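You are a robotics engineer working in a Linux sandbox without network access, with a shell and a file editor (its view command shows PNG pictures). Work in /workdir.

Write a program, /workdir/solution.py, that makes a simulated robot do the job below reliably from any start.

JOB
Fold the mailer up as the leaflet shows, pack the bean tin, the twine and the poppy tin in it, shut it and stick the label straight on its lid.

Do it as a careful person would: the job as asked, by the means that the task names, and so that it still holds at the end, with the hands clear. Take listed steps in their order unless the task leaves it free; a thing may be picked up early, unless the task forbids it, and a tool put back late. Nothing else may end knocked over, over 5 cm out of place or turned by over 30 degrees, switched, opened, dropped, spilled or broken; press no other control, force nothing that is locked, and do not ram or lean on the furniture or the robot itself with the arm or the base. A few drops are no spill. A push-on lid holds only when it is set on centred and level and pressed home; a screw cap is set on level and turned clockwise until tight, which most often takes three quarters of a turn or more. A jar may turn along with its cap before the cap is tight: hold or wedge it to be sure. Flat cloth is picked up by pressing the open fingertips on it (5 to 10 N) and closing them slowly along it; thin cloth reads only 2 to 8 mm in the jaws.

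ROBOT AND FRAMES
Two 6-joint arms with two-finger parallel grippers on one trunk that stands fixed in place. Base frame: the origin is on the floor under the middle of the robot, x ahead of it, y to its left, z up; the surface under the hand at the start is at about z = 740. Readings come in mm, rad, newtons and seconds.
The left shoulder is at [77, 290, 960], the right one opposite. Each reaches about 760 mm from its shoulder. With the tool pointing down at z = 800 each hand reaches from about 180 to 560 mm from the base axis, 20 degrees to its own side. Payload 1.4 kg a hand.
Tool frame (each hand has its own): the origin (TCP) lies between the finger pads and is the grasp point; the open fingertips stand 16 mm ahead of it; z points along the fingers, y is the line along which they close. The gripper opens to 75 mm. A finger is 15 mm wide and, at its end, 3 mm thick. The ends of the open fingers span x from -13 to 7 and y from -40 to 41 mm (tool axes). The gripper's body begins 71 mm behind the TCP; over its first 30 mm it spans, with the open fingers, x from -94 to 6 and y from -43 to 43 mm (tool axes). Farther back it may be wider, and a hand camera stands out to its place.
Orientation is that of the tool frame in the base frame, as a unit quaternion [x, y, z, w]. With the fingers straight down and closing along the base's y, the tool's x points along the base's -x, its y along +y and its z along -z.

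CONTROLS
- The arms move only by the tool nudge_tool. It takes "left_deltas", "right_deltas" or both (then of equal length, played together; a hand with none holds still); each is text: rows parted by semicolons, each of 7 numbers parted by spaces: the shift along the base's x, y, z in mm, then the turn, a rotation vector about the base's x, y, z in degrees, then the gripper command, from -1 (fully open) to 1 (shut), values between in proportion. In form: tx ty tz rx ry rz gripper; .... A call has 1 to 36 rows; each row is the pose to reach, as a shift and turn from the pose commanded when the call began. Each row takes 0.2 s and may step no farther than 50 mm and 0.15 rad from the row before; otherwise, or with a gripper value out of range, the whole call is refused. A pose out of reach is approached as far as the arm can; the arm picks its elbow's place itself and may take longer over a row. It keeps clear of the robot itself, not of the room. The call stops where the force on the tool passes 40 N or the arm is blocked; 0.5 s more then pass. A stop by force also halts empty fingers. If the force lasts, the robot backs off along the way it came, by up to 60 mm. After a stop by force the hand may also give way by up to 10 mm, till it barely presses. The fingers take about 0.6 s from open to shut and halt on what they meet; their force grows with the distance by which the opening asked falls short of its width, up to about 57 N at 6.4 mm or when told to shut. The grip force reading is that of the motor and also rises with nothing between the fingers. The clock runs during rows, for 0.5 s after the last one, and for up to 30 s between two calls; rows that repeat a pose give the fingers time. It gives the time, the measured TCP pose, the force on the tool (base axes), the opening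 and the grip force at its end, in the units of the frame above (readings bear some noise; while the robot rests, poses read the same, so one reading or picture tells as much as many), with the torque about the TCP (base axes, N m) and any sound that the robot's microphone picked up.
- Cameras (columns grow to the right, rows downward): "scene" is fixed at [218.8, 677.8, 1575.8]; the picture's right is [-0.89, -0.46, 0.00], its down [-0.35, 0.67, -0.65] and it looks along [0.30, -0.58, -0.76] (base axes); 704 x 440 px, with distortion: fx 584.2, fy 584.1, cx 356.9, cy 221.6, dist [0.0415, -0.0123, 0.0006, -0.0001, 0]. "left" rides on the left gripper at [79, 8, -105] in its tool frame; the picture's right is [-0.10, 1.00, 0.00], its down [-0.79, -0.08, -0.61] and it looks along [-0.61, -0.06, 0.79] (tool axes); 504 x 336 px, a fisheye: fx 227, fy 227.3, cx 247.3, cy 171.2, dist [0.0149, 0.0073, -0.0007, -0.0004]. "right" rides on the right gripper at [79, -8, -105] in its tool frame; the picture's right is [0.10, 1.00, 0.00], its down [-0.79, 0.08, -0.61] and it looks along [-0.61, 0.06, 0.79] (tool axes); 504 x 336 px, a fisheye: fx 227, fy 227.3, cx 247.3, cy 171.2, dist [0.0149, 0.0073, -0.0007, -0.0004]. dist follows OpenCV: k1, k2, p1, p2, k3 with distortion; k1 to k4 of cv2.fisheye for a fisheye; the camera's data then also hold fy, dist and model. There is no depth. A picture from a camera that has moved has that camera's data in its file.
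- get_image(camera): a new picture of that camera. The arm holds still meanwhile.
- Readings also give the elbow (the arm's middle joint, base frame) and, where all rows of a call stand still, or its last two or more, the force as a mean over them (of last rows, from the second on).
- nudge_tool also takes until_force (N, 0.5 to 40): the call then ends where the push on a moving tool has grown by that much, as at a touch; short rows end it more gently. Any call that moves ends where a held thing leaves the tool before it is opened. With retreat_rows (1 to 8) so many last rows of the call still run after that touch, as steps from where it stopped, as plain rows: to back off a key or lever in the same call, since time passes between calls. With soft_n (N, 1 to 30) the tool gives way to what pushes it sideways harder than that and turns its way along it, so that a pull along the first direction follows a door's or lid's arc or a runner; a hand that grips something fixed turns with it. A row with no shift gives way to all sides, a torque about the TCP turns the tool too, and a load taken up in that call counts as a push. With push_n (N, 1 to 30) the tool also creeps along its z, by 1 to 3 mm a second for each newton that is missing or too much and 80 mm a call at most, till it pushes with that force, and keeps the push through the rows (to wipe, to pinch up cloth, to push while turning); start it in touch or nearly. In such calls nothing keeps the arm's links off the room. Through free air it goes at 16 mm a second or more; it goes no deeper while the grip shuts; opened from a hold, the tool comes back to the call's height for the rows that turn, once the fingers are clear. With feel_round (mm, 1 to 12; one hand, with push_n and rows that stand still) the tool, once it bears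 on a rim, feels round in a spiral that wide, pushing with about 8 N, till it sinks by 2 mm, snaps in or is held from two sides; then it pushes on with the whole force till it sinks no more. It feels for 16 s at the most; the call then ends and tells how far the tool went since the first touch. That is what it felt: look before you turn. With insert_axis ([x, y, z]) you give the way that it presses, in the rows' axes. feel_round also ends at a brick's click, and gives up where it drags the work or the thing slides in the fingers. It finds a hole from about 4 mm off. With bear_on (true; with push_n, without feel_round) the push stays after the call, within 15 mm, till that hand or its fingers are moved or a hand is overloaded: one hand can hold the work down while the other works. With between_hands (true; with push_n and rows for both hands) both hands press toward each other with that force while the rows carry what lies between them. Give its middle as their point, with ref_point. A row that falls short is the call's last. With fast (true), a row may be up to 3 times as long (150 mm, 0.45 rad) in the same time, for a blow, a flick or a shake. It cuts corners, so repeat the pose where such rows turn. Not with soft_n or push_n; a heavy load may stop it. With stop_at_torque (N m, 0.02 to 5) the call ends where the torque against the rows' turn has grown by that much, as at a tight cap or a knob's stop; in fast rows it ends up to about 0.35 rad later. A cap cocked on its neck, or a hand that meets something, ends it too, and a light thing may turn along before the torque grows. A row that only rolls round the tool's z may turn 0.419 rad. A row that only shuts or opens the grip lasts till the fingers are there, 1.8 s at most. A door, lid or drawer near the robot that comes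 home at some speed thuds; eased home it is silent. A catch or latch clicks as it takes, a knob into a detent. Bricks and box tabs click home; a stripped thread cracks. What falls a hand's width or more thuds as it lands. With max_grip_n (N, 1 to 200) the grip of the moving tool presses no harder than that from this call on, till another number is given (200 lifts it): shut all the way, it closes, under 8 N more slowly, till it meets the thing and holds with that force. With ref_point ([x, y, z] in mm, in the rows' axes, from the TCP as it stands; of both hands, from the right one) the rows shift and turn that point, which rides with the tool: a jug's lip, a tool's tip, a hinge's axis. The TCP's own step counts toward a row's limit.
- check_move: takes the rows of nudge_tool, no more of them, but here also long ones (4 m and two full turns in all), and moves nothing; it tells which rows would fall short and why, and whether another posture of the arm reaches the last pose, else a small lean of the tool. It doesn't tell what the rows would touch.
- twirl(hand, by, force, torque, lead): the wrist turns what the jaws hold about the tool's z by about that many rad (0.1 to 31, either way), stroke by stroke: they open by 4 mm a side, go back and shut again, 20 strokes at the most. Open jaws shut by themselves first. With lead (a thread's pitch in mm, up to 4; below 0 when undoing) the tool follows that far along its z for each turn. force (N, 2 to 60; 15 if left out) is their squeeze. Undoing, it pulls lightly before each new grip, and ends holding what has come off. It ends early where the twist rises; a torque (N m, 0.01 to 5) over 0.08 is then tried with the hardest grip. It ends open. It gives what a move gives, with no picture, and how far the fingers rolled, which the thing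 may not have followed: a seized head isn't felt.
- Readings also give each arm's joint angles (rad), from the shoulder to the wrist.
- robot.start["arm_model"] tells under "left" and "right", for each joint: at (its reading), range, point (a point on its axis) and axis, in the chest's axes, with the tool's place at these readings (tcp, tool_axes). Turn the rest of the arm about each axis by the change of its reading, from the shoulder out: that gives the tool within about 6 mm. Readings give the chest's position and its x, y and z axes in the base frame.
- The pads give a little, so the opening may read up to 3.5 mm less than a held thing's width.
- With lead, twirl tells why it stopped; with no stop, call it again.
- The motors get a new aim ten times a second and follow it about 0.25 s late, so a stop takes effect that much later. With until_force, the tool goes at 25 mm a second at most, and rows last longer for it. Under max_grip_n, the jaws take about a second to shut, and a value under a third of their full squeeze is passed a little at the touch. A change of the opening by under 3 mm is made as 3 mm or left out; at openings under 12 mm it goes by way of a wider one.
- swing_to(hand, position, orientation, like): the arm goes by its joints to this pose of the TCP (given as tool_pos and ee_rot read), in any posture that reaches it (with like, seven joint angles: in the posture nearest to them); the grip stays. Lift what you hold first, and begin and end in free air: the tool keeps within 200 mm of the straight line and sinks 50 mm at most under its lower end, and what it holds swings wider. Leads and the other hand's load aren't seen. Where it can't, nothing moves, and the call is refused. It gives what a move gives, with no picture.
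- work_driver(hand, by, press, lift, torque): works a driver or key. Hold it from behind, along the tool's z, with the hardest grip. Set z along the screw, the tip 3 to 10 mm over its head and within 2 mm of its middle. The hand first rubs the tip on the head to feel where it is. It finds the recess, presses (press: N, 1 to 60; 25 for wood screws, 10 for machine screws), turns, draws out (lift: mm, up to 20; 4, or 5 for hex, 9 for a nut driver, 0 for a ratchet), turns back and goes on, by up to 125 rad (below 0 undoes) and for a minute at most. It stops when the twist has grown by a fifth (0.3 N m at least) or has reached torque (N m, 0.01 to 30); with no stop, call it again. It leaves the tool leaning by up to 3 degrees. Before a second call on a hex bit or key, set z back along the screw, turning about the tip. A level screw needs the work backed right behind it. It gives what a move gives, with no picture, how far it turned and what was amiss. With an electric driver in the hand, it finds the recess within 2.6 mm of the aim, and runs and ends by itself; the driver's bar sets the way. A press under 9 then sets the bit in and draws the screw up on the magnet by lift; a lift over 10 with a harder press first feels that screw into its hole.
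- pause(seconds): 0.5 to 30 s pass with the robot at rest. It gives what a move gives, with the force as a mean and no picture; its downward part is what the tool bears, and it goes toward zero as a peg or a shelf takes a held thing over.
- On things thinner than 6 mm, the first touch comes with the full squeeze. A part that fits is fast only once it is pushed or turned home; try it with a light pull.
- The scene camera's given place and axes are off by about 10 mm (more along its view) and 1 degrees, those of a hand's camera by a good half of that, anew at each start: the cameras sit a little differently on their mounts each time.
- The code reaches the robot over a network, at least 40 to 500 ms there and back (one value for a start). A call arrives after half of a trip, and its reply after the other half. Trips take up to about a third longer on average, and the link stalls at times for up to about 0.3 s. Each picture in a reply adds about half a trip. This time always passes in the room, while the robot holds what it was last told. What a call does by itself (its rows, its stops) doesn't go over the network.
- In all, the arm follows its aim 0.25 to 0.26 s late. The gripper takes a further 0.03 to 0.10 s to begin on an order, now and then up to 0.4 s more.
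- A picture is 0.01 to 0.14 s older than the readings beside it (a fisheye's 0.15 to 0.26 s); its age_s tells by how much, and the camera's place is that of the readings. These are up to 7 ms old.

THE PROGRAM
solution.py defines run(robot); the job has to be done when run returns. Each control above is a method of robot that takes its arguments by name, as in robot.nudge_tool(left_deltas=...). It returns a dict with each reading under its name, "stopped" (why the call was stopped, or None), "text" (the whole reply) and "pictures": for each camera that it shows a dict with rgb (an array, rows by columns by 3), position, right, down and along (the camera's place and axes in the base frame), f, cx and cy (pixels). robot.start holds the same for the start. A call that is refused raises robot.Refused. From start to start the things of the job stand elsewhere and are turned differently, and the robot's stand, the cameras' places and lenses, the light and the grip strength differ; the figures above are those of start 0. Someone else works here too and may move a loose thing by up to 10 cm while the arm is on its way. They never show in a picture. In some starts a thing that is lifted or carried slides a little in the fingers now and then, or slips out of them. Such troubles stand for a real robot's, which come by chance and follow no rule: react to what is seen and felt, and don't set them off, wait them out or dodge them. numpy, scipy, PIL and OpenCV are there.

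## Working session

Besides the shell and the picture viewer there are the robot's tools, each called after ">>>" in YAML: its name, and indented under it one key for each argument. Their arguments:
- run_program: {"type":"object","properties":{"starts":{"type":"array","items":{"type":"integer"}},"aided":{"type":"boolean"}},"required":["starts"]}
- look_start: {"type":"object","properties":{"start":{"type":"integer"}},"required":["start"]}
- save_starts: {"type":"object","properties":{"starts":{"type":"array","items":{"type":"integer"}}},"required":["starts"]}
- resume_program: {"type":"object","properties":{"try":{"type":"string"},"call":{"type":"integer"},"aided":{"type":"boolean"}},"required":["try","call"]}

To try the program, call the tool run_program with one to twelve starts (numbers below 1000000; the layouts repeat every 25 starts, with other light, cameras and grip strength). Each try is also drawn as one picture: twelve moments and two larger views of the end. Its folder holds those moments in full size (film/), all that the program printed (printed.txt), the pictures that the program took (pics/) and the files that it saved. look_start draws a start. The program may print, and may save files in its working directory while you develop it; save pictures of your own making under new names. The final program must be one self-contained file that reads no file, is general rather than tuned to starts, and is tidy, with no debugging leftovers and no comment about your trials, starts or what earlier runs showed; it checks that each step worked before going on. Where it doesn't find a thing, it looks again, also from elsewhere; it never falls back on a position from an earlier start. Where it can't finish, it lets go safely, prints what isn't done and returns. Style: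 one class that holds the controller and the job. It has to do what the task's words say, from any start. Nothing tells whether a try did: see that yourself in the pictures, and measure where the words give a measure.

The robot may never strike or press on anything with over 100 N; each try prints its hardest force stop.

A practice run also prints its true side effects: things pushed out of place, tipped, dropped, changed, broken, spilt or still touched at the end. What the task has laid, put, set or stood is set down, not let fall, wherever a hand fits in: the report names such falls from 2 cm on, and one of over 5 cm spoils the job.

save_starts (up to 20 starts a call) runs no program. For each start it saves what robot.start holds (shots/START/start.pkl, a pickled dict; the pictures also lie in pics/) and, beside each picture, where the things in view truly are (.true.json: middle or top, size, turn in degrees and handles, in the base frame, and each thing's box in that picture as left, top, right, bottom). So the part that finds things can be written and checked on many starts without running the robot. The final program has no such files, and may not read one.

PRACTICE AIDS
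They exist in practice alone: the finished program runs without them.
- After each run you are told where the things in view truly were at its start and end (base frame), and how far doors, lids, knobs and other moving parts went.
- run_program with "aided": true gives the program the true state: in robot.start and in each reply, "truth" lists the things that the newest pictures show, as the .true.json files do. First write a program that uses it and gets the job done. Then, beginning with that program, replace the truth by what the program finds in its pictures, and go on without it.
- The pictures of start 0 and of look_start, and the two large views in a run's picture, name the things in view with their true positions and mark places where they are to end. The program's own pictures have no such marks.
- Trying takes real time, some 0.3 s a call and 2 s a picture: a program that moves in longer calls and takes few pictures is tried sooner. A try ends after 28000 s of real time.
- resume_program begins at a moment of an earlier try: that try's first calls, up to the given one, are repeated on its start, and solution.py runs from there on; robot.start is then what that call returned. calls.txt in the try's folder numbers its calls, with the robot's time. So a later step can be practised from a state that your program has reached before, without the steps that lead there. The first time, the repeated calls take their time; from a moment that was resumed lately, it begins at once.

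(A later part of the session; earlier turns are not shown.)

```bash
cd /workdir/dev; cat ops.py
```

```text
UP=np.array([0,0,1.])
def lift(d,*a,**k):
    for n in range(3):
        ok=lift1(d,*a,**k); d.locate()
        if ok: break
def lift1(d,h,edge,u,lean_,top,length,press=20,squeeze=12,stepwise=False,spare=7,moment=0.15,tag='lift'):
    """one finger outside the free edge, the other on the card; squeeze and turn about the crease"""
    u=np.r_[u,0.]; edge=np.r_[edge,0.]; axis=np.cross(UP,u); R0=own(lean_); turn=lambda a:rv(axis*D(a))
    def load(a,arm,force,m=0):
        F=-force*unit(UP-0.3*turn(a)@R0[:,2]); return dict(push=F,twist=np.cross(turn(a)@u*arm/1000,F)+axis*m)
    def say(t):
        y=d.B.T@d.now(h)[1][:,1]*[1,SIDE[h],1]; a=-np.degrees(np.arcsin(y[2]*np.sign(y@u))); d.say('%s %s tilt %.1f gf %.0f'%(tag,t,a,d.r[h+'_grip_force']),h); return a
    p=edge+u*(37.5-spare); d.fly(h,p+UP*45,turn(-3.3)@R0,75)
    d.mv(h,S(p+UP*22,step=10),S(p+UP*12,step=4)); p=p-0.5*(d.where(h)-p)*[1,1,0]
    d.mv(h,S(p-UP*3,step=3)); say('touch'); d.anchor(h)
    clear=37.5-(d.where(h)-edge)@u
    d.mv(h,S(**load(0,0,press/2),n=2),S(**load(0,22,press),n=3),S(gap=45,n=2),max_grip_n=squeeze+2); a0=say('closed %.0f'%clear)
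    gap=d.r[h+'_opening']; d.anchor(h,True); arm=max(gap,length)-gap/2; foot=d.where(h)+turn(a0)@u*arm
    at=lambda a,**kw:S(foot-turn(a)@u*arm,turn(a)@R0,**load(a,arm,press*(1-a/220),moment),**kw)
    steps=[S(foot-turn(a0)@u*arm,turn(a0)@R0,**load(a0,arm*0.8,press),n=2,gap=gap-15),at(3,n=3),*[at(a) for a in np.linspace(8,top,int(top/5))],S(n=2)]
    if stepwise:
        for k in range(0,len(steps),2): d.mv(h,*steps[k:k+2],max_grip_n=squeeze); say(k)
    else: d.mv(h,*steps,max_grip_n=squeeze); say('top')
    ok=d.r[h+'_grip_force']>3
    d.mv(h,S(gap=75),max_grip_n=200)
    d.mv(h,S(push=(0,0,0),n=2),S(foot-turn(top)@u*arm+UP*25),S(foot-u*arm+UP*110,R0,step=25)); say('off'); return ok
def drag(d,h,x,y,angle=0,at=(0,20),press=9):
    k=SIDE[h]; v=d.upright(h,at,6); d.fly(h,(*at,40),v,70); d.mv(h,S((*at,10),step=15),S((*at,-3),step=4),S(push=(0,0,-press),n=3))
    p,R=d.want[h]; B=rz(D(angle)); c=np.array([x,y,d.c[2]]); q=c+B@d.B.T@(p-d.c); F=unit(q-p+1e-9)*press*0.35-UP*press
    d.do(h,dict(F=F,n=2),dict(p=q,R=B@d.B.T@R,step=12),dict(F=-UP*press,n=2)); d.say('dragged',h)
    d.rise(h,50); d.locate()
def flaps_up(d):
    lift(d,'right',(-134.3,30),(1,0),(0,20,-90),48,73,tag='front')
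    lift(d,'right',(0,249),(0,-1),(10,0,0),50,70.5,tag='rstrip')
    d.fly('right',(0,300,200),(0,0,0))
    lift(d,'left',(0,249),(0,-1),(10,0,0),50,70.5,tag='lstrip')
    d.fly('left',(0,300,200),(0,0,0))
    lift(d,'right',(131.4,123),(-1,0),(0,-5,-90),62,70,spare=6,tag='back')
    d.mark('flaps')
def normal(name,ang): return frames(ang)[name][0][:,2]
BACK=((20,27,(30,65,0)),(40,25,(25,68,10)),(60,20,(15,68,15)),(80,16,(10,62,10)),(100,13,(8,50,0)),(120,7,(0,35,0)))
PRESS=((130,170,7,(-5,25,0),1,1),(135,120,6,(-6,22,0),1.4,1.4),(136,80,6,(-6,22,0),2.2,2.2),(138,58,5,(-6,22,0),3,2),(152,58,4,(-3,18,0),5,0),(165,58,3,(0,12,0),7,0),(172,58,2,(0,12,0),10,0))
def back_wall(d,h):
    o=OTHER[h]; d.hold(o,(0,198),(8,12,0),18,55,z=90); d.locate(); d.say('held',o)
    def at(b,r,off,v,f=1,slide=0,**kw):
        R,t=frames(dict(back=b))['back']; return S(R@[61.3+r,62,-off]+t,v,push=R@[-slide,0,f],step=20,**kw)
    d.fly(h,(200,250,150),(25,45,0),0); d.mv(h,S((262,135,62),(30,62,0),step=25),S((270,110,42),(30,65,0)),S((274,62,38))); d.say('under',h)
    for b,off,v in BACK: d.mv(h,at(b,215,off,v),S(n=1)); d.say(b,h)
    for p in PRESS: d.mv(h,at(*p),S(n=1)); d.say(p[:2],h)
    d.mv(h,S(n=3)); d.say('top',h)
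    d.mv(h,at(165,58,3,(0,12,0),2),at(138,70,8,(-6,22,0),0),at(120,130,10,(-8,35,0),0),at(100,200,16,(5,50,0),0),at(80,230,25,(10,55,0),0),S((120,170,260),(15,45,0),step=25)); d.say('out',h)
    d.mark('back')
def front_wall(d,h,y=-35,v=(0,15,-80)):
    d.locate(); tip=lambda b:np.array([-61.3-73*np.cos(D(b)),y,73*np.sin(D(b))-18]) if b<80 else on('front',dict(front=b),-116.3,y,-1.5)
    gap=lambda b:np.interp(b,[90,130],[75,32]); pre=lambda b:np.interp(b,[40,80],[3,0]); f0=lambda b:np.interp(b,[130,172],[2.8,11])
    at=lambda b,f=1:S(tip(b),(np.interp(b,[75,135],[0,12]),*v[1:]),gap=gap(b),off=-gap(b)/2,push=f*(normal('front',dict(front=b))*f0(b)+[pre(b),0,0]))
    d.fly(h,(-60,150,200),(0,15,-40),75); d.fly(h,(-143,y,70),v,75,off=-37.5)
    d.mv(h,S((-143,y,15),off=-37.5),S((-143,y,5),off=-37.5,step=4)); d.say('front',h)
    d.mv(h,S((-131,y,5),off=-37.5,push=(4,0,0),n=4)); d.say('hook',h)
    for b in(30,45,60,75,95,115,135,150,162,172): d.mv(h,at(b),S(n=1)); d.say(b,h)
    for k in range(3): d.mv(h,at(172,1.15),S(n=8)); d.say('top',h)
    d.mv(h,at(162,.3),*[S(tip(b),push=(0,0,0)) for b in(135,115,95,80)],S((-80,y,110),step=20)); d.say('out',h)
    d.fly(h,(-60,150,200),(0,15,-40)); d.mark('front')
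def truth(d,name,default):
    t=d.truth.get('mailer '+name); return default if t is None else t['now']
EAR={'front':((0,6,(20,15,-90)),(30,9,(20,30,-90)),(60,11,(12,40,-85)),(90,10,(8,42,-80)),(120,9,(6,42,-80)),(145,8,(5,38,-80)),(160,8,(5,30,-80))),
     'back':((0,11,(0,50,10)),(30,8,(0,48,25)),(60,7,(10,45,35)),(90,6,(20,45,40)),(120,4,(25,48,40)),(145,5,(30,45,40)),(160,5,(35,42,40)))}
def ear(d,h,wall):
    d.locate(); w=truth(d,wall+' wall',82); name=wall[0]+'earL'; k=1 if wall=='back' else -1; T=EAR[wall]
    ang=lambda e:{wall:w,name:e}; r=lambda e:k*(61.3+np.interp(e,[30,120],[16,26]))
    at=lambda e,off,v,f=1.8,y=132,**kw:S(on(name,ang(e),r(e),y,-off),v,push=normal(name,ang(e))*f,**kw)
    e0=min(-5,truth(d,'%s %s ear'%(h,wall),-22)); T=((e0,*T[0][1:]),*T); v=T[0][2]
    start=on(name,ang(e0),r(0),132,-T[0][1]-(12 if k<0 else 20))
    d.fly(h,start+[0,70,50],v,0); d.mv(h,S(start+[0,45,5],step=15),S(start)); d.say(wall+' ear',h)
    for t in T: d.mv(h,at(*t),S(n=1)); d.say(t[0],h)
    d.mv(h,S(n=5)); d.say('top',h)
    d.mv(h,*[at(*t,0) for t in T[-2:3:-1]]); p=on(name,ang(75),r(90),132,-16); d.mv(h,S(p),S(p-own(T[4][2])[:,2]*80,step=20),S((-30,200,170),(10,20,T[4][2][2]),step=30)); d.say('out',h)
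def ears(d,h):
    o=OTHER[h]; d.fly(h,(-30,220,170),(10,20,0)); d.rise(o,100); d.hold(o,(-8,146),(15,20,0),16,50,z=100); d.say('held',o)
    ear(d,h,'front'); ear(d,h,'back'); d.mark('ears'+h[0])
def square(d,h):
    d.locate(); d.fly(h,(-60,150,200),(0,15,-40),0); d.fly(h,(-115,30,110),(0,15,-80))
    d.mv(h,S((-112,30,55)),S((-66,30,55),push=(1.5,0,0)),S(n=3)); d.say('front pushed',h)
    d.mv(h,S((-95,30,55),push=(0,0,0)),S((-95,30,120),step=20)); d.say('front',h)
    at=lambda b,off,v,f=1,y=62:S(on('back',dict(back=b),276,y,-off),v,push=normal('back',dict(back=b))*f,step=25)
    d.fly(h,(30,230,220),(15,45,0)); d.mv(h,at(50,25,(20,55,10),0,150),at(50,25,(20,66,10),0),at(*BACK[2]),at(*BACK[3]),at(*BACK[4]),S(n=3)); d.say('back pushed',h)
    d.mv(h,at(*BACK[3],0),at(65,20,(15,65,15),0),S(on('back',dict(back=65),300,150,-20),(15,50,10),step=25)); d.say('back',h)
    d.fly(h,(30,230,220),(15,45,0)); d.mark('square')
def grip_wall(d,h,x=-15,force=12,z=45):
    d.fly(h,(x,95.5,115),(20,0,0),35); d.mv(h,S((x,95.5,z),step=12),S(gap=0,n=5),max_grip_n=200); d.say('wall gripped',h); d.anchor(h); d.mv(h,S(push=(0,0,-force),n=3))
def shift(d,h,x,y,angle=0):
    p,R=d.want[h]; B=rz(D(angle)); c=np.array([x,y,d.c[2]]); q=c+B@d.B.T@(p-d.c); F=d.F[h][:3].copy()
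    d.do(h,dict(F=-UP*2,n=2),dict(p=q,R=B@d.B.T@R,step=12),dict(F=F,n=3)); d.say('shifted',h); d.locate()
def raise_strip(d,h,x=-12):
    up=lambda w,r=134:np.array([x,98.9+r*np.cos(D(w)),r*np.sin(D(w))]); tang=lambda w:np.array([0,-np.sin(D(w)),np.cos(D(w))])
    d.fly(h,(x,262,60),(5,35,0),0); d.mv(h,S((x,260,15)),S((x,258,3),step=4),S((x,240,3),push=(0,-2,0),n=4)); d.say('hook',h)
    d.mv(h,*[S(up(w),(5+w/9,35-w/9,0),push=tang(w)*.8+[0,-1*(w<30),0]) for w in(8,20,35,50,65,80,95,110)],S(n=3)); d.say('up',h)
    d.mv(h,*[S(up(w),push=(0,0,0),step=20) for w in(90,70,50)],S((x,230,90),(10,55,0),step=20)); d.say('rest',h); d.mark('raised'+h[0])
def wipe(d,h,x=-12,r0=15):
    def at(w,t,i,r,v,g,f,fr=0.5,off=2):
        R,p=frames(dict(outerL=w,topL=t,innerL=i))['innerL']; return S(R@[x,178.5+r,-off]+p,(np.interp(v,[25,55],[20,12]),v,0),gap=g,off=-g/2,push=f*(R[:,2]+fr*R[:,1]))
    d.mv(h,at(43,1,25,r0,55,10,0,off=25)); d.say('ready',h)
    for a in((65,5,28,r0,55,30,0.5,0),(88,8,30,r0,55,60,1,0),(90,20,32,r0,55,70,4),(90,40,34,r0,55,70,5),(90,60,36,r0+2,55,70,5),(90,78,40,r0+8,48,65,4),(90,84,55,r0+16,32,48,3),(90,88,70,r0+24,14,33,2),(90,88,82,r0+30,3,22,1)):
        d.mv(h,at(*a),S(n=1)); d.say(a[:4],h)
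def seat(d,h,x=-12):
    d.clicks=0
    for n in range(4):
        d.mv(h,S((x,95.5,32),(20,0,0),gap=0,push=(0,0,-3),n=6),max_grip_n=14); d.say('pinched',h)
        for st,f in((S((x,95.5,28),push=(0,0,-20),n=8),14),(S(n=6),200),(S(n=4),25),(S(n=4),12)):
            d.mv(h,st,max_grip_n=f); d.say('grip %d'%f,h)
            if d.clicks>1: break
        d.mv(h,S(push=(0,0,0),n=3),S(gap=30,n=4),max_grip_n=200); d.say('opened',h)
        if d.clicks: break
    d.mv(h,S((x-10,95.5,120),step=20)); d.say('out',h); d.mark('roll'+h[0])
def let_go(d,h,gap=35,z=125):
    d.mv(h,S(push=(0,0,0),n=2),S(gap=gap,n=3),max_grip_n=200); d.rise(h,z)
def pitched(yaw,pitch): return rz(yaw)@lean(pitch,0,0)
def G(gap): return 1-2*gap/75
def margin(h,p,R): return ik(h,np.array(p)-R@TIP,R)[1]
def fetch(d,h,name,goal):
    c=np.array(d.truth[name]['centre'],float); p=np.r_[c[:2],d.truth[name]['foot_top_z'][1]]; yaw=np.arctan2(p[1]-300*SIDE[h],p[0]-60)
    for t in range(10,70,5):
        R=rz(yaw)@lean(t,0,-SIDE[h]*90)
        if margin(h,p-[0,0,10],R)>0.12: break
    d.to(h,p+UP*60,R,1); d.do(h,dict(p=p+UP*12),dict(p=p,step=4),dict(F=-UP*6,n=2)); d.rep(h,'fetch %d'%t)
    d.do(h,dict(p=np.r_[goal,p[2]],step=12),dict(F=[0,0,0],n=2),dict(p=np.r_[goal,p[2]+60])); d.pic('right'); dbg(d.truth[name]['centre'])
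def pick(d,h,name,pitch,back=0):
    t=d.truth[name]; p=np.r_[t['centre'][:2],744.]
    yaws=D(t['yaw']+np.array([0,180])) if name!='twine' else D(np.arange(-90,91,15))
    R=max((pitched(y,pitch) for y in yaws),key=lambda R:min(margin(h,p,R),margin(h,p+UP*80,R))); dbg('margin',margin(h,p,R)); p+=unit(R[:,0]*[1,1,0])*back
    up=p+UP*130-unit([p[0]-60,p[1]-300*SIDE[h],0])*45; d.to(h,up,R,-1); d.do(h,dict(p=p+UP*45,step=25),dict(p=p+UP*15),dict(p=p,step=4),dict(g=1,n=6),max_grip_n=15); d.rep(h,'pick')
    d.do(h,dict(p=p+UP*40),dict(p=up,step=20)); d.rep(h,'lifted')
def place(d,h,at,R,gap,path=None):
    d.locate(); d.fly(h,(-50,250,160),R); d.fly(h,(min(at[0]-30,-5) if path is None else -10,at[1],135),R)
    d.mv(h,*(path or [S((at[0]-15,at[1],at[2]+45),step=15),S((at[0]-4,at[1],at[2]+12),step=6),S(at,step=3),S(push=(0,0,-2),n=3)])); d.say('set',h)
    d.mv(h,S(gap=gap,n=4),S(push=(0,0,0)),S(np.array(at)-R[:,2]*40,step=8),S(np.array(at)-R[:,2]*140,step=20),max_grip_n=200); d.say('left',h); d.fly(h,(-50,250,160),R)
def goods(d):
    m=d.truth['mailer']; dbg([(k,np.round(rz(-D(m['yaw']+90))@(np.array(t['centre'])-m['centre'])),t['yaw'],t['tilt']) for k,t in d.truth.items() if k in('twine','bean tin','poppy tin')])
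def pack(d,h='right',first=True):
    if first: pick(d,h,'bean tin',16); place(d,h,(27,30,14),ry(D(-20))@pitched(D(-90),16),55)
    pick(d,h,'twine',12); y=25
    place(d,h,(-16,y,4),pitched(0,12),64,[S((-12,y,45),step=15),S((-34,y,30),step=6),S((-33,y,4),step=4),S((-16,y,4),step=4),S(push=(0,0,-2),n=3)])
    pick(d,h,'poppy tin',12); place(d,h,(2,-40,3),pitched(0,12),57); d.fly(h,(0,60,170),(20,10,0)); d.pic(h); goods(d); d.fly(h,(-50,250,160),(10,20,0)); d.mark('packed')
TRAY=dict(front=90,back=89,outerL=90,outerR=90,topL=90,topR=90,innerL=90,innerR=90,fearL=90,fearR=90,bearL=90,bearR=90)
def grip_front(d,h,y=50,force=8):
    v=(0,15,-90); d.fly(h,(-90,200,160),v,35); d.fly(h,(-61,y,110),v); d.mv(h,S((-61,y,50),step=12),S(gap=0,n=5),max_grip_n=30); d.say('front gripped',h); d.anchor(h); d.mv(h,S(push=(0,0,-force),n=3))
def wing(d,h,v=(5,60,-85)):
    d.locate(); base=dict(TRAY,back=truth(d,'back wall',89),lid=truth(d,'lid',0)); d.ang=base; d.skip=('wingL',)
    def at(w,r,gap,f=1.5,off=3):
        R,t=frames(dict(base,wingL=w))['wingL']; return S(R@[134.2+56,87.2+r,-off]+t,(np.interp(w,[25,110],[5,0]),np.interp(w,[25,110],[60,72]),np.interp(w,[25,110],[-85,-90])),gap=gap,off=-gap/2,push=f*R[:,2])
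    d.fly(h,(0,250,160),(10,40,-75),75); d.fly(h,(90,185,130),v,75,off=-37.5); d.mv(h,at(0,48,75,0,25)); d.say('wing',h)
    for a in((0,50,75,1.5,6),(25,50,75,1.5,6),(50,50,75,1.5,5),(75,50,75),(100,48,75),(120,46,70),(140,44,50,1,2)): d.mv(h,at(*a),S(n=1)); d.say(a[0],h)
    p=on('lid',base,190,50,3); d.mv(h,S(p,gap=15,push=(0,0,0),n=4),S(gap=0,n=4),max_grip_n=20); d.say('pinched',h)
    d.mv(h,S(p-[12,0,0],gap=60,n=4),S(p+[-15,60,0],step=12),S(p+[-15,130,20],v,step=20),max_grip_n=200); d.fly(h,(0,250,160),(10,40,-75)); d.say('out',h); d.mark('wing'+h[0])
def tuck(d,h,top=102,y=15,s=30):
    d.locate(); base=dict(TRAY,wingL=95,wingR=95,back=truth(d,'back wall',89),lid=truth(d,'lid',0)); d.ang=base; d.skip=('tuck',); R0=own((0,35,-90))
    def at(t,out=0,f=4,**kw):
        a=dict(base,tuck=t,lid=np.interp(t,[65,top],[base['lid'],-14])); R=ry(D(90-base['back']-t-a['lid']))@R0; p=on('tuck',a,253.7+s,y); F=-UP*f
        return S(p-R[:,2]*out,R,push=F,twist=np.cross(on('lid',a,253.7,y)-p,F)/1000,**kw)
    d.fly(h,(-20,220,290),(10,45,-85),45); d.mv(h,S((60,90,275),(0,45,-90),step=25),at(0,0,0,step=10),S(gap=0,n=5),max_grip_n=20); d.say('tuck gripped',h)
    for t in(0,20,45,70,90,top): d.mv(h,at(t),S(n=1)); d.say(t,h)
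    d.mv(h,S(n=5),at(80,0,3),at(65,0,2),at(58,0,0),S(gap=45,n=3),at(58,80,0,step=20),max_grip_n=200); d.say('out',h); d.mark('tuck')
def shut(d,h,y=-14,bv=(-10,50,-30),brace=True):
    o=OTHER[h]; d.locate(); base=dict(TRAY,wingL=95,wingR=95,back=90); d.skip=('tuck','lid'); t0=truth(d,'tuck flap',52); l0=truth(d,'lid',0); tool=lambda a:ry(D(-a))@own((0,25,-90))
    def at(l,t,s,gap,a,f,fl=0,off=1.5,**kw):
        F=frames(dict(base,lid=l,tuck=t)); R,p=F['tuck']; L=F['lid'][0]
        return S(R@[253.7+s,y,-off]+p,tool(a),gap=gap,off=-gap/2,push=f*(R[:,2] if t>90 else -L[:,0])+fl*L[:,2],**kw)
    def say(t):
        if not d.truth: return d.say(t)
        R,p=frames(dict(base,lid=truth(d,'lid',0),tuck=truth(d,'tuck flap',0)))['tuck']; P,Q=d.now(h); m=d.truth['mailer']
        q=R.T@(rz(D(m['yaw']+90)).T@(P-Q[:,1]*d.r[h+'_opening']/2-np.r_[m['centre'][:2],741.5])-p); d.say('%s s=%.0f n=%.0f'%(t,q[0]-253.7,q[2]),h)
    d.mv(h,at(l0,t0,42,64,15,0,0,45,step=25),at(l0,t0,42,64,12,0,0,8,step=8)); say('over'); d.extra=np.zeros(3)
    for a in((l0,t0+8,42,64,12,1),(l0+2,104,42,56,14,1.8),(l0+4,108,41,44,15,2,.7),(36,110,40,44,20,2,1.6),(45,112,40,44,25,2.2,2),(53,113,40,44,29,2.3,2.2),(60,113,40,44,33,2.3,2.2),(66,112,39,44,36,2.2,2.2)): d.firm(h,at(*a)); say('%s %s'%(a[:2],np.round(d.extra,1)))
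    p=d.where(h); d.mv(h,S(push=(0,0,0),n=3),S(p-tool(36)[:,2]*50,gap=55))
    if brace: d.mv(o,S((95,80,80),push=(0,0,0),step=20)); d.fly(o,(30,230,150),(10,30,-30))
    d.rise(h,170); d.say('off',h); d.mark('entered')
def press_lid(d,h):
    d.locate(); base=dict(TRAY,back=91)
    def top(l,f,off=2,**kw): return S(on('lid',dict(base,lid=l),134.2+95,0,-off),(10,15,-90),gap=0,push=f*normal('lid',dict(base,lid=l)),**kw)
    d.mv(h,top(58,0,20))
    for a in((66,1.5),(75,2.5),(82,3),(89,4),(89,8),(89,14)): d.mv(h,top(*a,n=3),S(n=2)); d.say(a,h)
    d.mv(h,top(89,0,n=3),top(75,0),top(60,0,20)); d.say('off',h); d.fly(h,(-30,200,200),(10,20,-75)); d.mark('pressed')
```

```bash
cd /workdir/dev; for f in e6.py e8.py e9.py e10.py e11.py e12.py e13.py e14.py e15.py; do echo "### $f"; cat $f; done; echo; for r in 038 044 045 056 057 058 059 062 063; do echo "#### $r"; awk '/^def run/{f=1} f' ../runs/${r}_start1/solution.py; done
```

```text
### e6.py
def run(robot):
    watchdog(900)
    d=begin(robot); d.fly('left',(0,300,200),(0,0,0))
    drag(d,"right",402,-40)
    flaps_up(d)
### e8.py
def run(robot):
    watchdog(300)
    d=begin(robot); h='right'
    d.to('left',[350,400,1000],NAT)
    for y in(-100,0,100):
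      for v in((0,0,0),(20,0,0),(40,0,0),(25,20,90),(7,0,90)):
        R=lean(*v); d.to(h,[330,y,830],R); p0,R0=d.cmd[h]
        rows=';'.join(' '.join('%.2f'%v for v in [*(np.array([x,y,760])-R@TIP-p0),*np.degrees(logr(R@R0.T)),1]) for x in range(300,60,-10))
        t=robot.check_move(right_deltas=rows)['text']; dbg(y,v,t[:230].replace('\n',' '))
### e9.py
def run(robot):
    watchdog(900)
    d=begin(robot); d.fly('left',(0,300,200),(0,0,0))
    lift1(d,'right',(131.2,126),(-1,0),(0,5,-90),62,70,spare=7,tag='back',stepwise=True); d.locate()
    d.fly('right',(0,300,200),(0,0,0))
    lift1(d,'left',(0,249),(0,-1),(10,0,0),50,70.5,tag='lstrip',stepwise=True)
### e10.py
def shake(d,h,amps,rep,bias):
    q=d.solve(h,*d.want[h],np.zeros(6))[0]; P=[]
    for k,a in enumerate(list(amps)+[0]): P+=[fk(h,q+bias+(-1)**k*a*PLAY*[1,1,-1,-1,1,1])]*rep
    d.r=d.robot.nudge_tool(**{h+'_deltas':d.rows(h,P)}); d.cmd[h]=P[-1]; d.lead[h]*=0; d.q[h]=q
    e=q-ik(h,*pose(d.r,h))[0]; return e,'%s %.1fmm'%(np.round(e*1e3).astype(int),np.linalg.norm(fk(h,q)[0]-pose(d.r,h)[0]))
def run(robot):
    watchdog(500)
    d=begin(robot); d.fly('left',(0,300,200),(0,0,0))
    for h in('right','left'):
        for at,v in(((-100,30),(0,20,-90)),((0,215),(12,0,0)),((98,122),(0,5,-90)),((150,130),(15,50,0))):
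            for amps,rep in((np.linspace(1.8,0.5,12),1),(np.linspace(1.3,0.5,9),2)):
                d.fly(h,(*at,90),v,40); d.mv(h,S((*at,35),step=15)); e,t=shake(d,h,amps,rep,BIAS); e2,t2=shake(d,h,amps,rep,BIAS+e)
                dbg(h[0],at,rep,t,t2)
            d.rise(h,80)
        d.fly(h,(0,300,200),(0,0,0))
### e11.py
def run(robot):
    watchdog(1200)
    d=begin(robot,'040/171'); h='right'; x=-12
    for f in(25,12,7,4): d.mv(h,S(n=4),max_grip_n=f); d.say('ease %d gf %.0f'%(f,d.r['right_grip_force']),h)
    d.mv(h,S(push=(0,0,0),n=3),S(gap=40,n=4),max_grip_n=200); d.say('opened',h)
    d.mv(h,S((x-10,95.5,120),step=20)); d.say('out',h)
    d.fly(h,(-10,96,110),(12,5,-85),40); d.mv(h,S((-10,96,84),step=5),S((-10,96,76),step=3),S(n=2)); d.say('touch',h)
    for f in(5,10,15,22):
        d.mv(h,S(push=(0,0,-f),n=3),S(n=3)); d.say('press %d'%f,h)
    d.mv(h,S(push=(0,0,0),n=3),S((-10,96,120))); d.say('out',h); d.mark('rollr')
### e12.py
def run(robot):
    watchdog(1200); h='left'; y=-14
    d=begin(robot,'051/braced'); base=dict(TRAY,back=91); tool=lambda a:ry(D(-a))@own((0,25,-90))
    def at(l,t,s,gap,f,a,ft=1.2,off=2,**kw):
        R,p=frames(dict(base,lid=l,tuck=t))['tuck']
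        return S(R@[253.7+s,y,-off]+p,tool(a),gap=gap,off=-gap/2,push=R@[ft,0,f],**kw)
    def top(l,f,a=15,**kw): return S(on('lid',dict(base,lid=l),134.2+70,y,-2),tool(a),gap=75,off=37.5,push=f*normal('lid',dict(base,lid=l)),**kw)
    def say(t):
        R,p=frames(dict(base,lid=truth(d,'lid',0),tuck=truth(d,'tuck flap',0)))['tuck']; P,Q=d.now(h); m=d.truth['mailer']
        q=R.T@(rz(D(m['yaw']+90)).T@(P-Q[:,1]*d.r[h+'_opening']/2-np.r_[m['centre'][:2],741.5])-p); d.say('%s s=%.0f n=%.0f'%(t,q[0]-253.7,q[2]),h)
    say('start')
    for a in((29,100,38,75,3.5,15,0),(31,108,38,75,4,15,0.3),(35,114,38,75,4.3,15,.6),(45,115,38,75,4.3,18),(55,115,38,75,4.3,20),(63,114,38,72,4.3,20),(68,112,36,66,4.3,17),(72,108,32,58,4,12)): d.mv(h,at(*a),S(n=1)); say(a[:2])
    d.mark('entered')
    for a in((73,2.5),(82,2.5),(90,4),(90,10)): d.mv(h,top(*a,n=3),S(n=1)); d.say(a,h)
    d.mv(h,top(90,0,n=3),top(75,0),top(50,0)); d.say('off',h); d.mark('shut')
### e13.py
def run(robot):
    watchdog(1200); h='left'
    d=begin(robot,'053/shut'); d.mv('right',S((95,80,80),push=(0,0,0),step=20)); d.fly('right',(30,230,150),(10,30,-30)); d.rise(h,160); d.locate(); base=dict(TRAY,back=91)
    def top(l,f,off=2,**kw): return S(on('lid',dict(base,lid=l),134.2+95,0,-off),(10,15,-90),gap=0,push=f*normal('lid',dict(base,lid=l)),**kw)
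    d.mv(h,top(60,0,20))
    for a in((66,1.5),(75,2.5),(82,3),(89,4),(89,8),(89,14)): d.mv(h,top(*a,n=3),S(n=2)); d.say(a,h)
    d.mv(h,top(89,0,n=3),top(75,0),top(60,0,20)); d.say('off',h); d.fly(h,(-30,200,200),(10,20,-75)); d.mv(h,S(n=20)); d.say('later',h); d.mark('pressed'); d.pic('scene')
    d.to(h,[400,300,950],aim(h,[400,300],25)); d.pic(h); d.to(h,[380,260,880],pitched(D(31),45)); d.pic(h); dbg(d.truth['label'],d.truth.get('label feeder'))
### e14.py
def run(robot):
    watchdog(1500); h='left'; y=-14
    d=begin(robot,'058/339'); base=dict(TRAY,back=90); tool=lambda a:ry(D(-a))@own((0,25,-90))
    def top(l,u,gap,a,f,**kw): return S(on('lid',dict(base,lid=l),134.2+u,y,-1.5),tool(a),gap=gap,off=gap/2,push=f*normal('lid',dict(base,lid=l)),**kw)
    for a in((70,84,60,20,2.2),(73,86,75,8,2.2),(80,88,75,5,2.2),(88,90,75,3,3),(90,90,75,3,6),(90,90,75,3,12)): d.mv(h,top(*a,n=3),S(n=2)); d.say(a,h)
    d.mv(h,S(n=10)); d.say('held',h)
    d.mv(h,top(90,90,75,3,0,n=3),top(80,90,75,3,0),top(55,90,75,3,0)); d.say('off',h); d.rise(h,170); d.fly(h,(-30,200,200),(10,20,-75)); d.mv(h,S(n=25)); d.say('later',h); d.mark('pressed')
    d.pic('scene')
### e15.py
def lab(d,tag,h='left'):
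    T={t['name']:t for t in d.r.get('truth',[])}; t=T.get('label'); d.say(tag,h); m=d.truth['mailer']
    if t: dbg('    label',np.round(rz(-D(m['yaw']+90))@(np.array(t['centre'])-m['centre'])),t['yaw']-m['yaw'],t['tilt'],t['foot_top_z'])
def run(robot):
    watchdog(1500); h='left'; o='right'
    d=begin(robot,'063/laid'); arc=lambda t:np.array([47-77*np.cos(D(t)),44,77+77*np.sin(D(t))])
    d.hold(o,(10,22),(5,30,-30),10,0,z=125) if 0 else None
    d.fly(o,(12,22,120),(5,30,-30),0); d.mv(o,S((12,22,86)),S((12,22,76),step=4),S(push=(0,0,-10),n=3)); lab(d,'pinned',o)
    d.mv(h,S(gap=14,off=-7,at=arc(3),n=4),max_grip_n=200); lab(d,'open')
    for k in(6,12,20,30,42): d.mv(h,S(arc(3)-[k,0,0],off=-7,step=4),S(n=1)); lab(d,k)
    d.pic('scene'); d.mark('free'); d.mv(h,S(arc(3)+[-42,15,50])); d.fly(h,(-20,220,200),(10,20,-75),0); lab(d,'away'); d.pic(o)
    d.mv(o,S(push=(0,0,0),n=2),S((12,22,100))); d.locate()
    for x in(30,0,-30):
        d.mv(o,*[s for y in(44,22,0,-22,-44) for s in(S((x,y,86),(5,15,-30),step=15),S((x,y,74)),S(push=(0,0,-5),n=2),S((x,y,86),push=(0,0,0),n=2))]); lab(d,x,o)
    d.fly(o,(20,90,190),(10,25,-30)); d.pic(o); lab(d,'end',o); d.mark('end')

#### 038
def run(robot):
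    watchdog(1200)
    d=begin(robot,'033/back'); front_wall(d,'right'); ears(d,'right'); ears(d,'left'); square(d,'left')
#### 044
def run(robot):
    watchdog(1200)
    d=begin(robot,'040/171'); h='right'; x=-12
    for f in(25,12,7,4): d.mv(h,S(n=4),max_grip_n=f); d.say('ease %d gf %.0f'%(f,d.r['right_grip_force']),h)
    d.mv(h,S(push=(0,0,0),n=3),S(gap=40,n=4),max_grip_n=200); d.say('opened',h)
    d.mv(h,S((x-10,95.5,120),step=20)); d.say('out',h)
    d.fly(h,(-10,96,110),(12,5,-85),40); d.mv(h,S((-10,96,84),step=5),S((-10,96,76),step=3),S(n=2)); d.say('touch',h)
    for f in(5,10,15,22):
        d.mv(h,S(push=(0,0,-f),n=3),S(n=3)); d.say('press %d'%f,h)
    d.mv(h,S(push=(0,0,0),n=3),S((-10,96,120))); d.say('out',h); d.mark('rollr')
#### 045
def run(robot):
    watchdog(1200)
    d=begin(robot,'044/rollr'); d.rise('left',130); d.fly('left',(-30,230,200),(10,20,0)); d.locate()
    grip_wall(d,'right'); shift(d,'right',390,-120); d.mark('shifted')
    raise_strip(d,'left'); wipe(d,'left'); seat(d,'left')
#### 056
def run(robot):
    watchdog(1500); h='left'
    d=begin(robot,'055/244'); pack(d,first=False)
    grip_front(d,'left'); wing(d,'right'); let_go(d,'left'); d.fly('left',(-50,250,170),(10,20,-75)); grip_front(d,'right'); wing(d,'left')
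    d.locate(); let_go(d,'right'); d.fly('right',(-70,270,170),(10,20,-75)); tuck(d,h); shut(d,h); press_lid(d,h); d.pic('scene')
#### 057
def run(robot):
    watchdog(1500); h='left'
    d=begin(robot,'056/tuck'); shut(d,h)
    if truth(d,'tuck flap',0)>95: press_lid(d,h)
    d.pic('scene')
#### 058
def run(robot):
    watchdog(1500); h='left'
    d=begin(robot,'057/entered'); shut(d,h,brace=False)
    if truth(d,'lid',0)>55: press_lid(d,h)
    d.pic('scene')
#### 059
def run(robot):
    watchdog(1500); h='left'; y=-14
    d=begin(robot,'058/339'); base=dict(TRAY,back=90); tool=lambda a:ry(D(-a))@own((0,25,-90))
    def top(l,u,gap,a,f,**kw): return S(on('lid',dict(base,lid=l),134.2+u,y,-1.5),tool(a),gap=gap,off=gap/2,push=f*normal('lid',dict(base,lid=l)),**kw)
    for a in((70,84,60,20,2.2),(73,86,75,8,2.2),(80,88,75,5,2.2),(88,90,75,3,3),(90,90,75,3,6),(90,90,75,3,12)): d.mv(h,top(*a,n=3),S(n=2)); d.say(a,h)
    d.mv(h,S(n=10)); d.say('held',h)
    d.mv(h,top(90,90,75,3,0,n=3),top(80,90,75,3,0),top(55,90,75,3,0)); d.say('off',h); d.rise(h,170); d.fly(h,(-30,200,200),(10,20,-75)); d.mv(h,S(n=25)); d.say('later',h); d.mark('pressed')
    d.pic('scene')
#### 062
def run(robot):
    watchdog(1500); h='left'
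    d=begin(robot,'059/pressed'); L=d.truth['label']; a=D(L['yaw']+90); u=np.array([np.cos(a),np.sin(a),0]); v=np.cross(UP,u); e=np.array(L['centre'])-u*(45.5-14)+v*44
    R=rz(a)@ry(D(-62))@lean(0,0,-90)
    d.to(h,e-u*50+UP*90,R,G(30)); d.do(h,dict(p=e-u*45+UP*5),dict(p=e-u*10,step=6),dict(p=e+UP*2,step=4),dict(n=2)); lab(d,'at')
    d.do(h,dict(g=1,n=6),max_grip_n=30); lab(d,'shut'); d.pic('scene'); d.pic(h); d.mark('pinched'); e=d.now(h)[0]
    for k,s in((10,1),(20,4),(32,9),(45,15),(60,22),(80,30),(110,40)):
        d.do(h,dict(p=e+UP*k-v*s+u*3,step=5),dict(n=2)); lab(d,k); d.pic('scene')
        if (d.want[h][0]-d.now(h)[0])[2]>26: break
    d.pic(h); d.mark('peeled')
#### 063
def run(robot):
    watchdog(1500); h='left'
    d=begin(robot,'062/peeled'); d.locate(); R=ry(D(-62))@lean(0,0,-90); arc=lambda t:np.array([47-77*np.cos(D(t)),44,77+77*np.sin(D(t))])
    d.fly('right',(0,230,190),(10,30,0),0); d.fly(h,arc(45)+[0,0,30],R); lab(d,'over'); d.fly('right',(20,90,170),(10,35,-30)); d.pic('right'); d.pic('scene')
    for t in(45,38,30,22,15,8,3): d.mv(h,S(arc(t),step=4),S(n=2)); lab(d,t); t in(38,22,3) and (d.pic('right'),d.pic('scene'))
    d.mark('laid')
    d.mv(h,S(gap=14,off=-7,at=arc(3),n=4),max_grip_n=200); lab(d,'open'); d.pic('right')
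    for k in(10,20,35): d.mv(h,S(arc(3)-[k,0,0],off=-7,step=4),S(n=1)); lab(d,k); d.pic('right')
    d.pic('scene')
```

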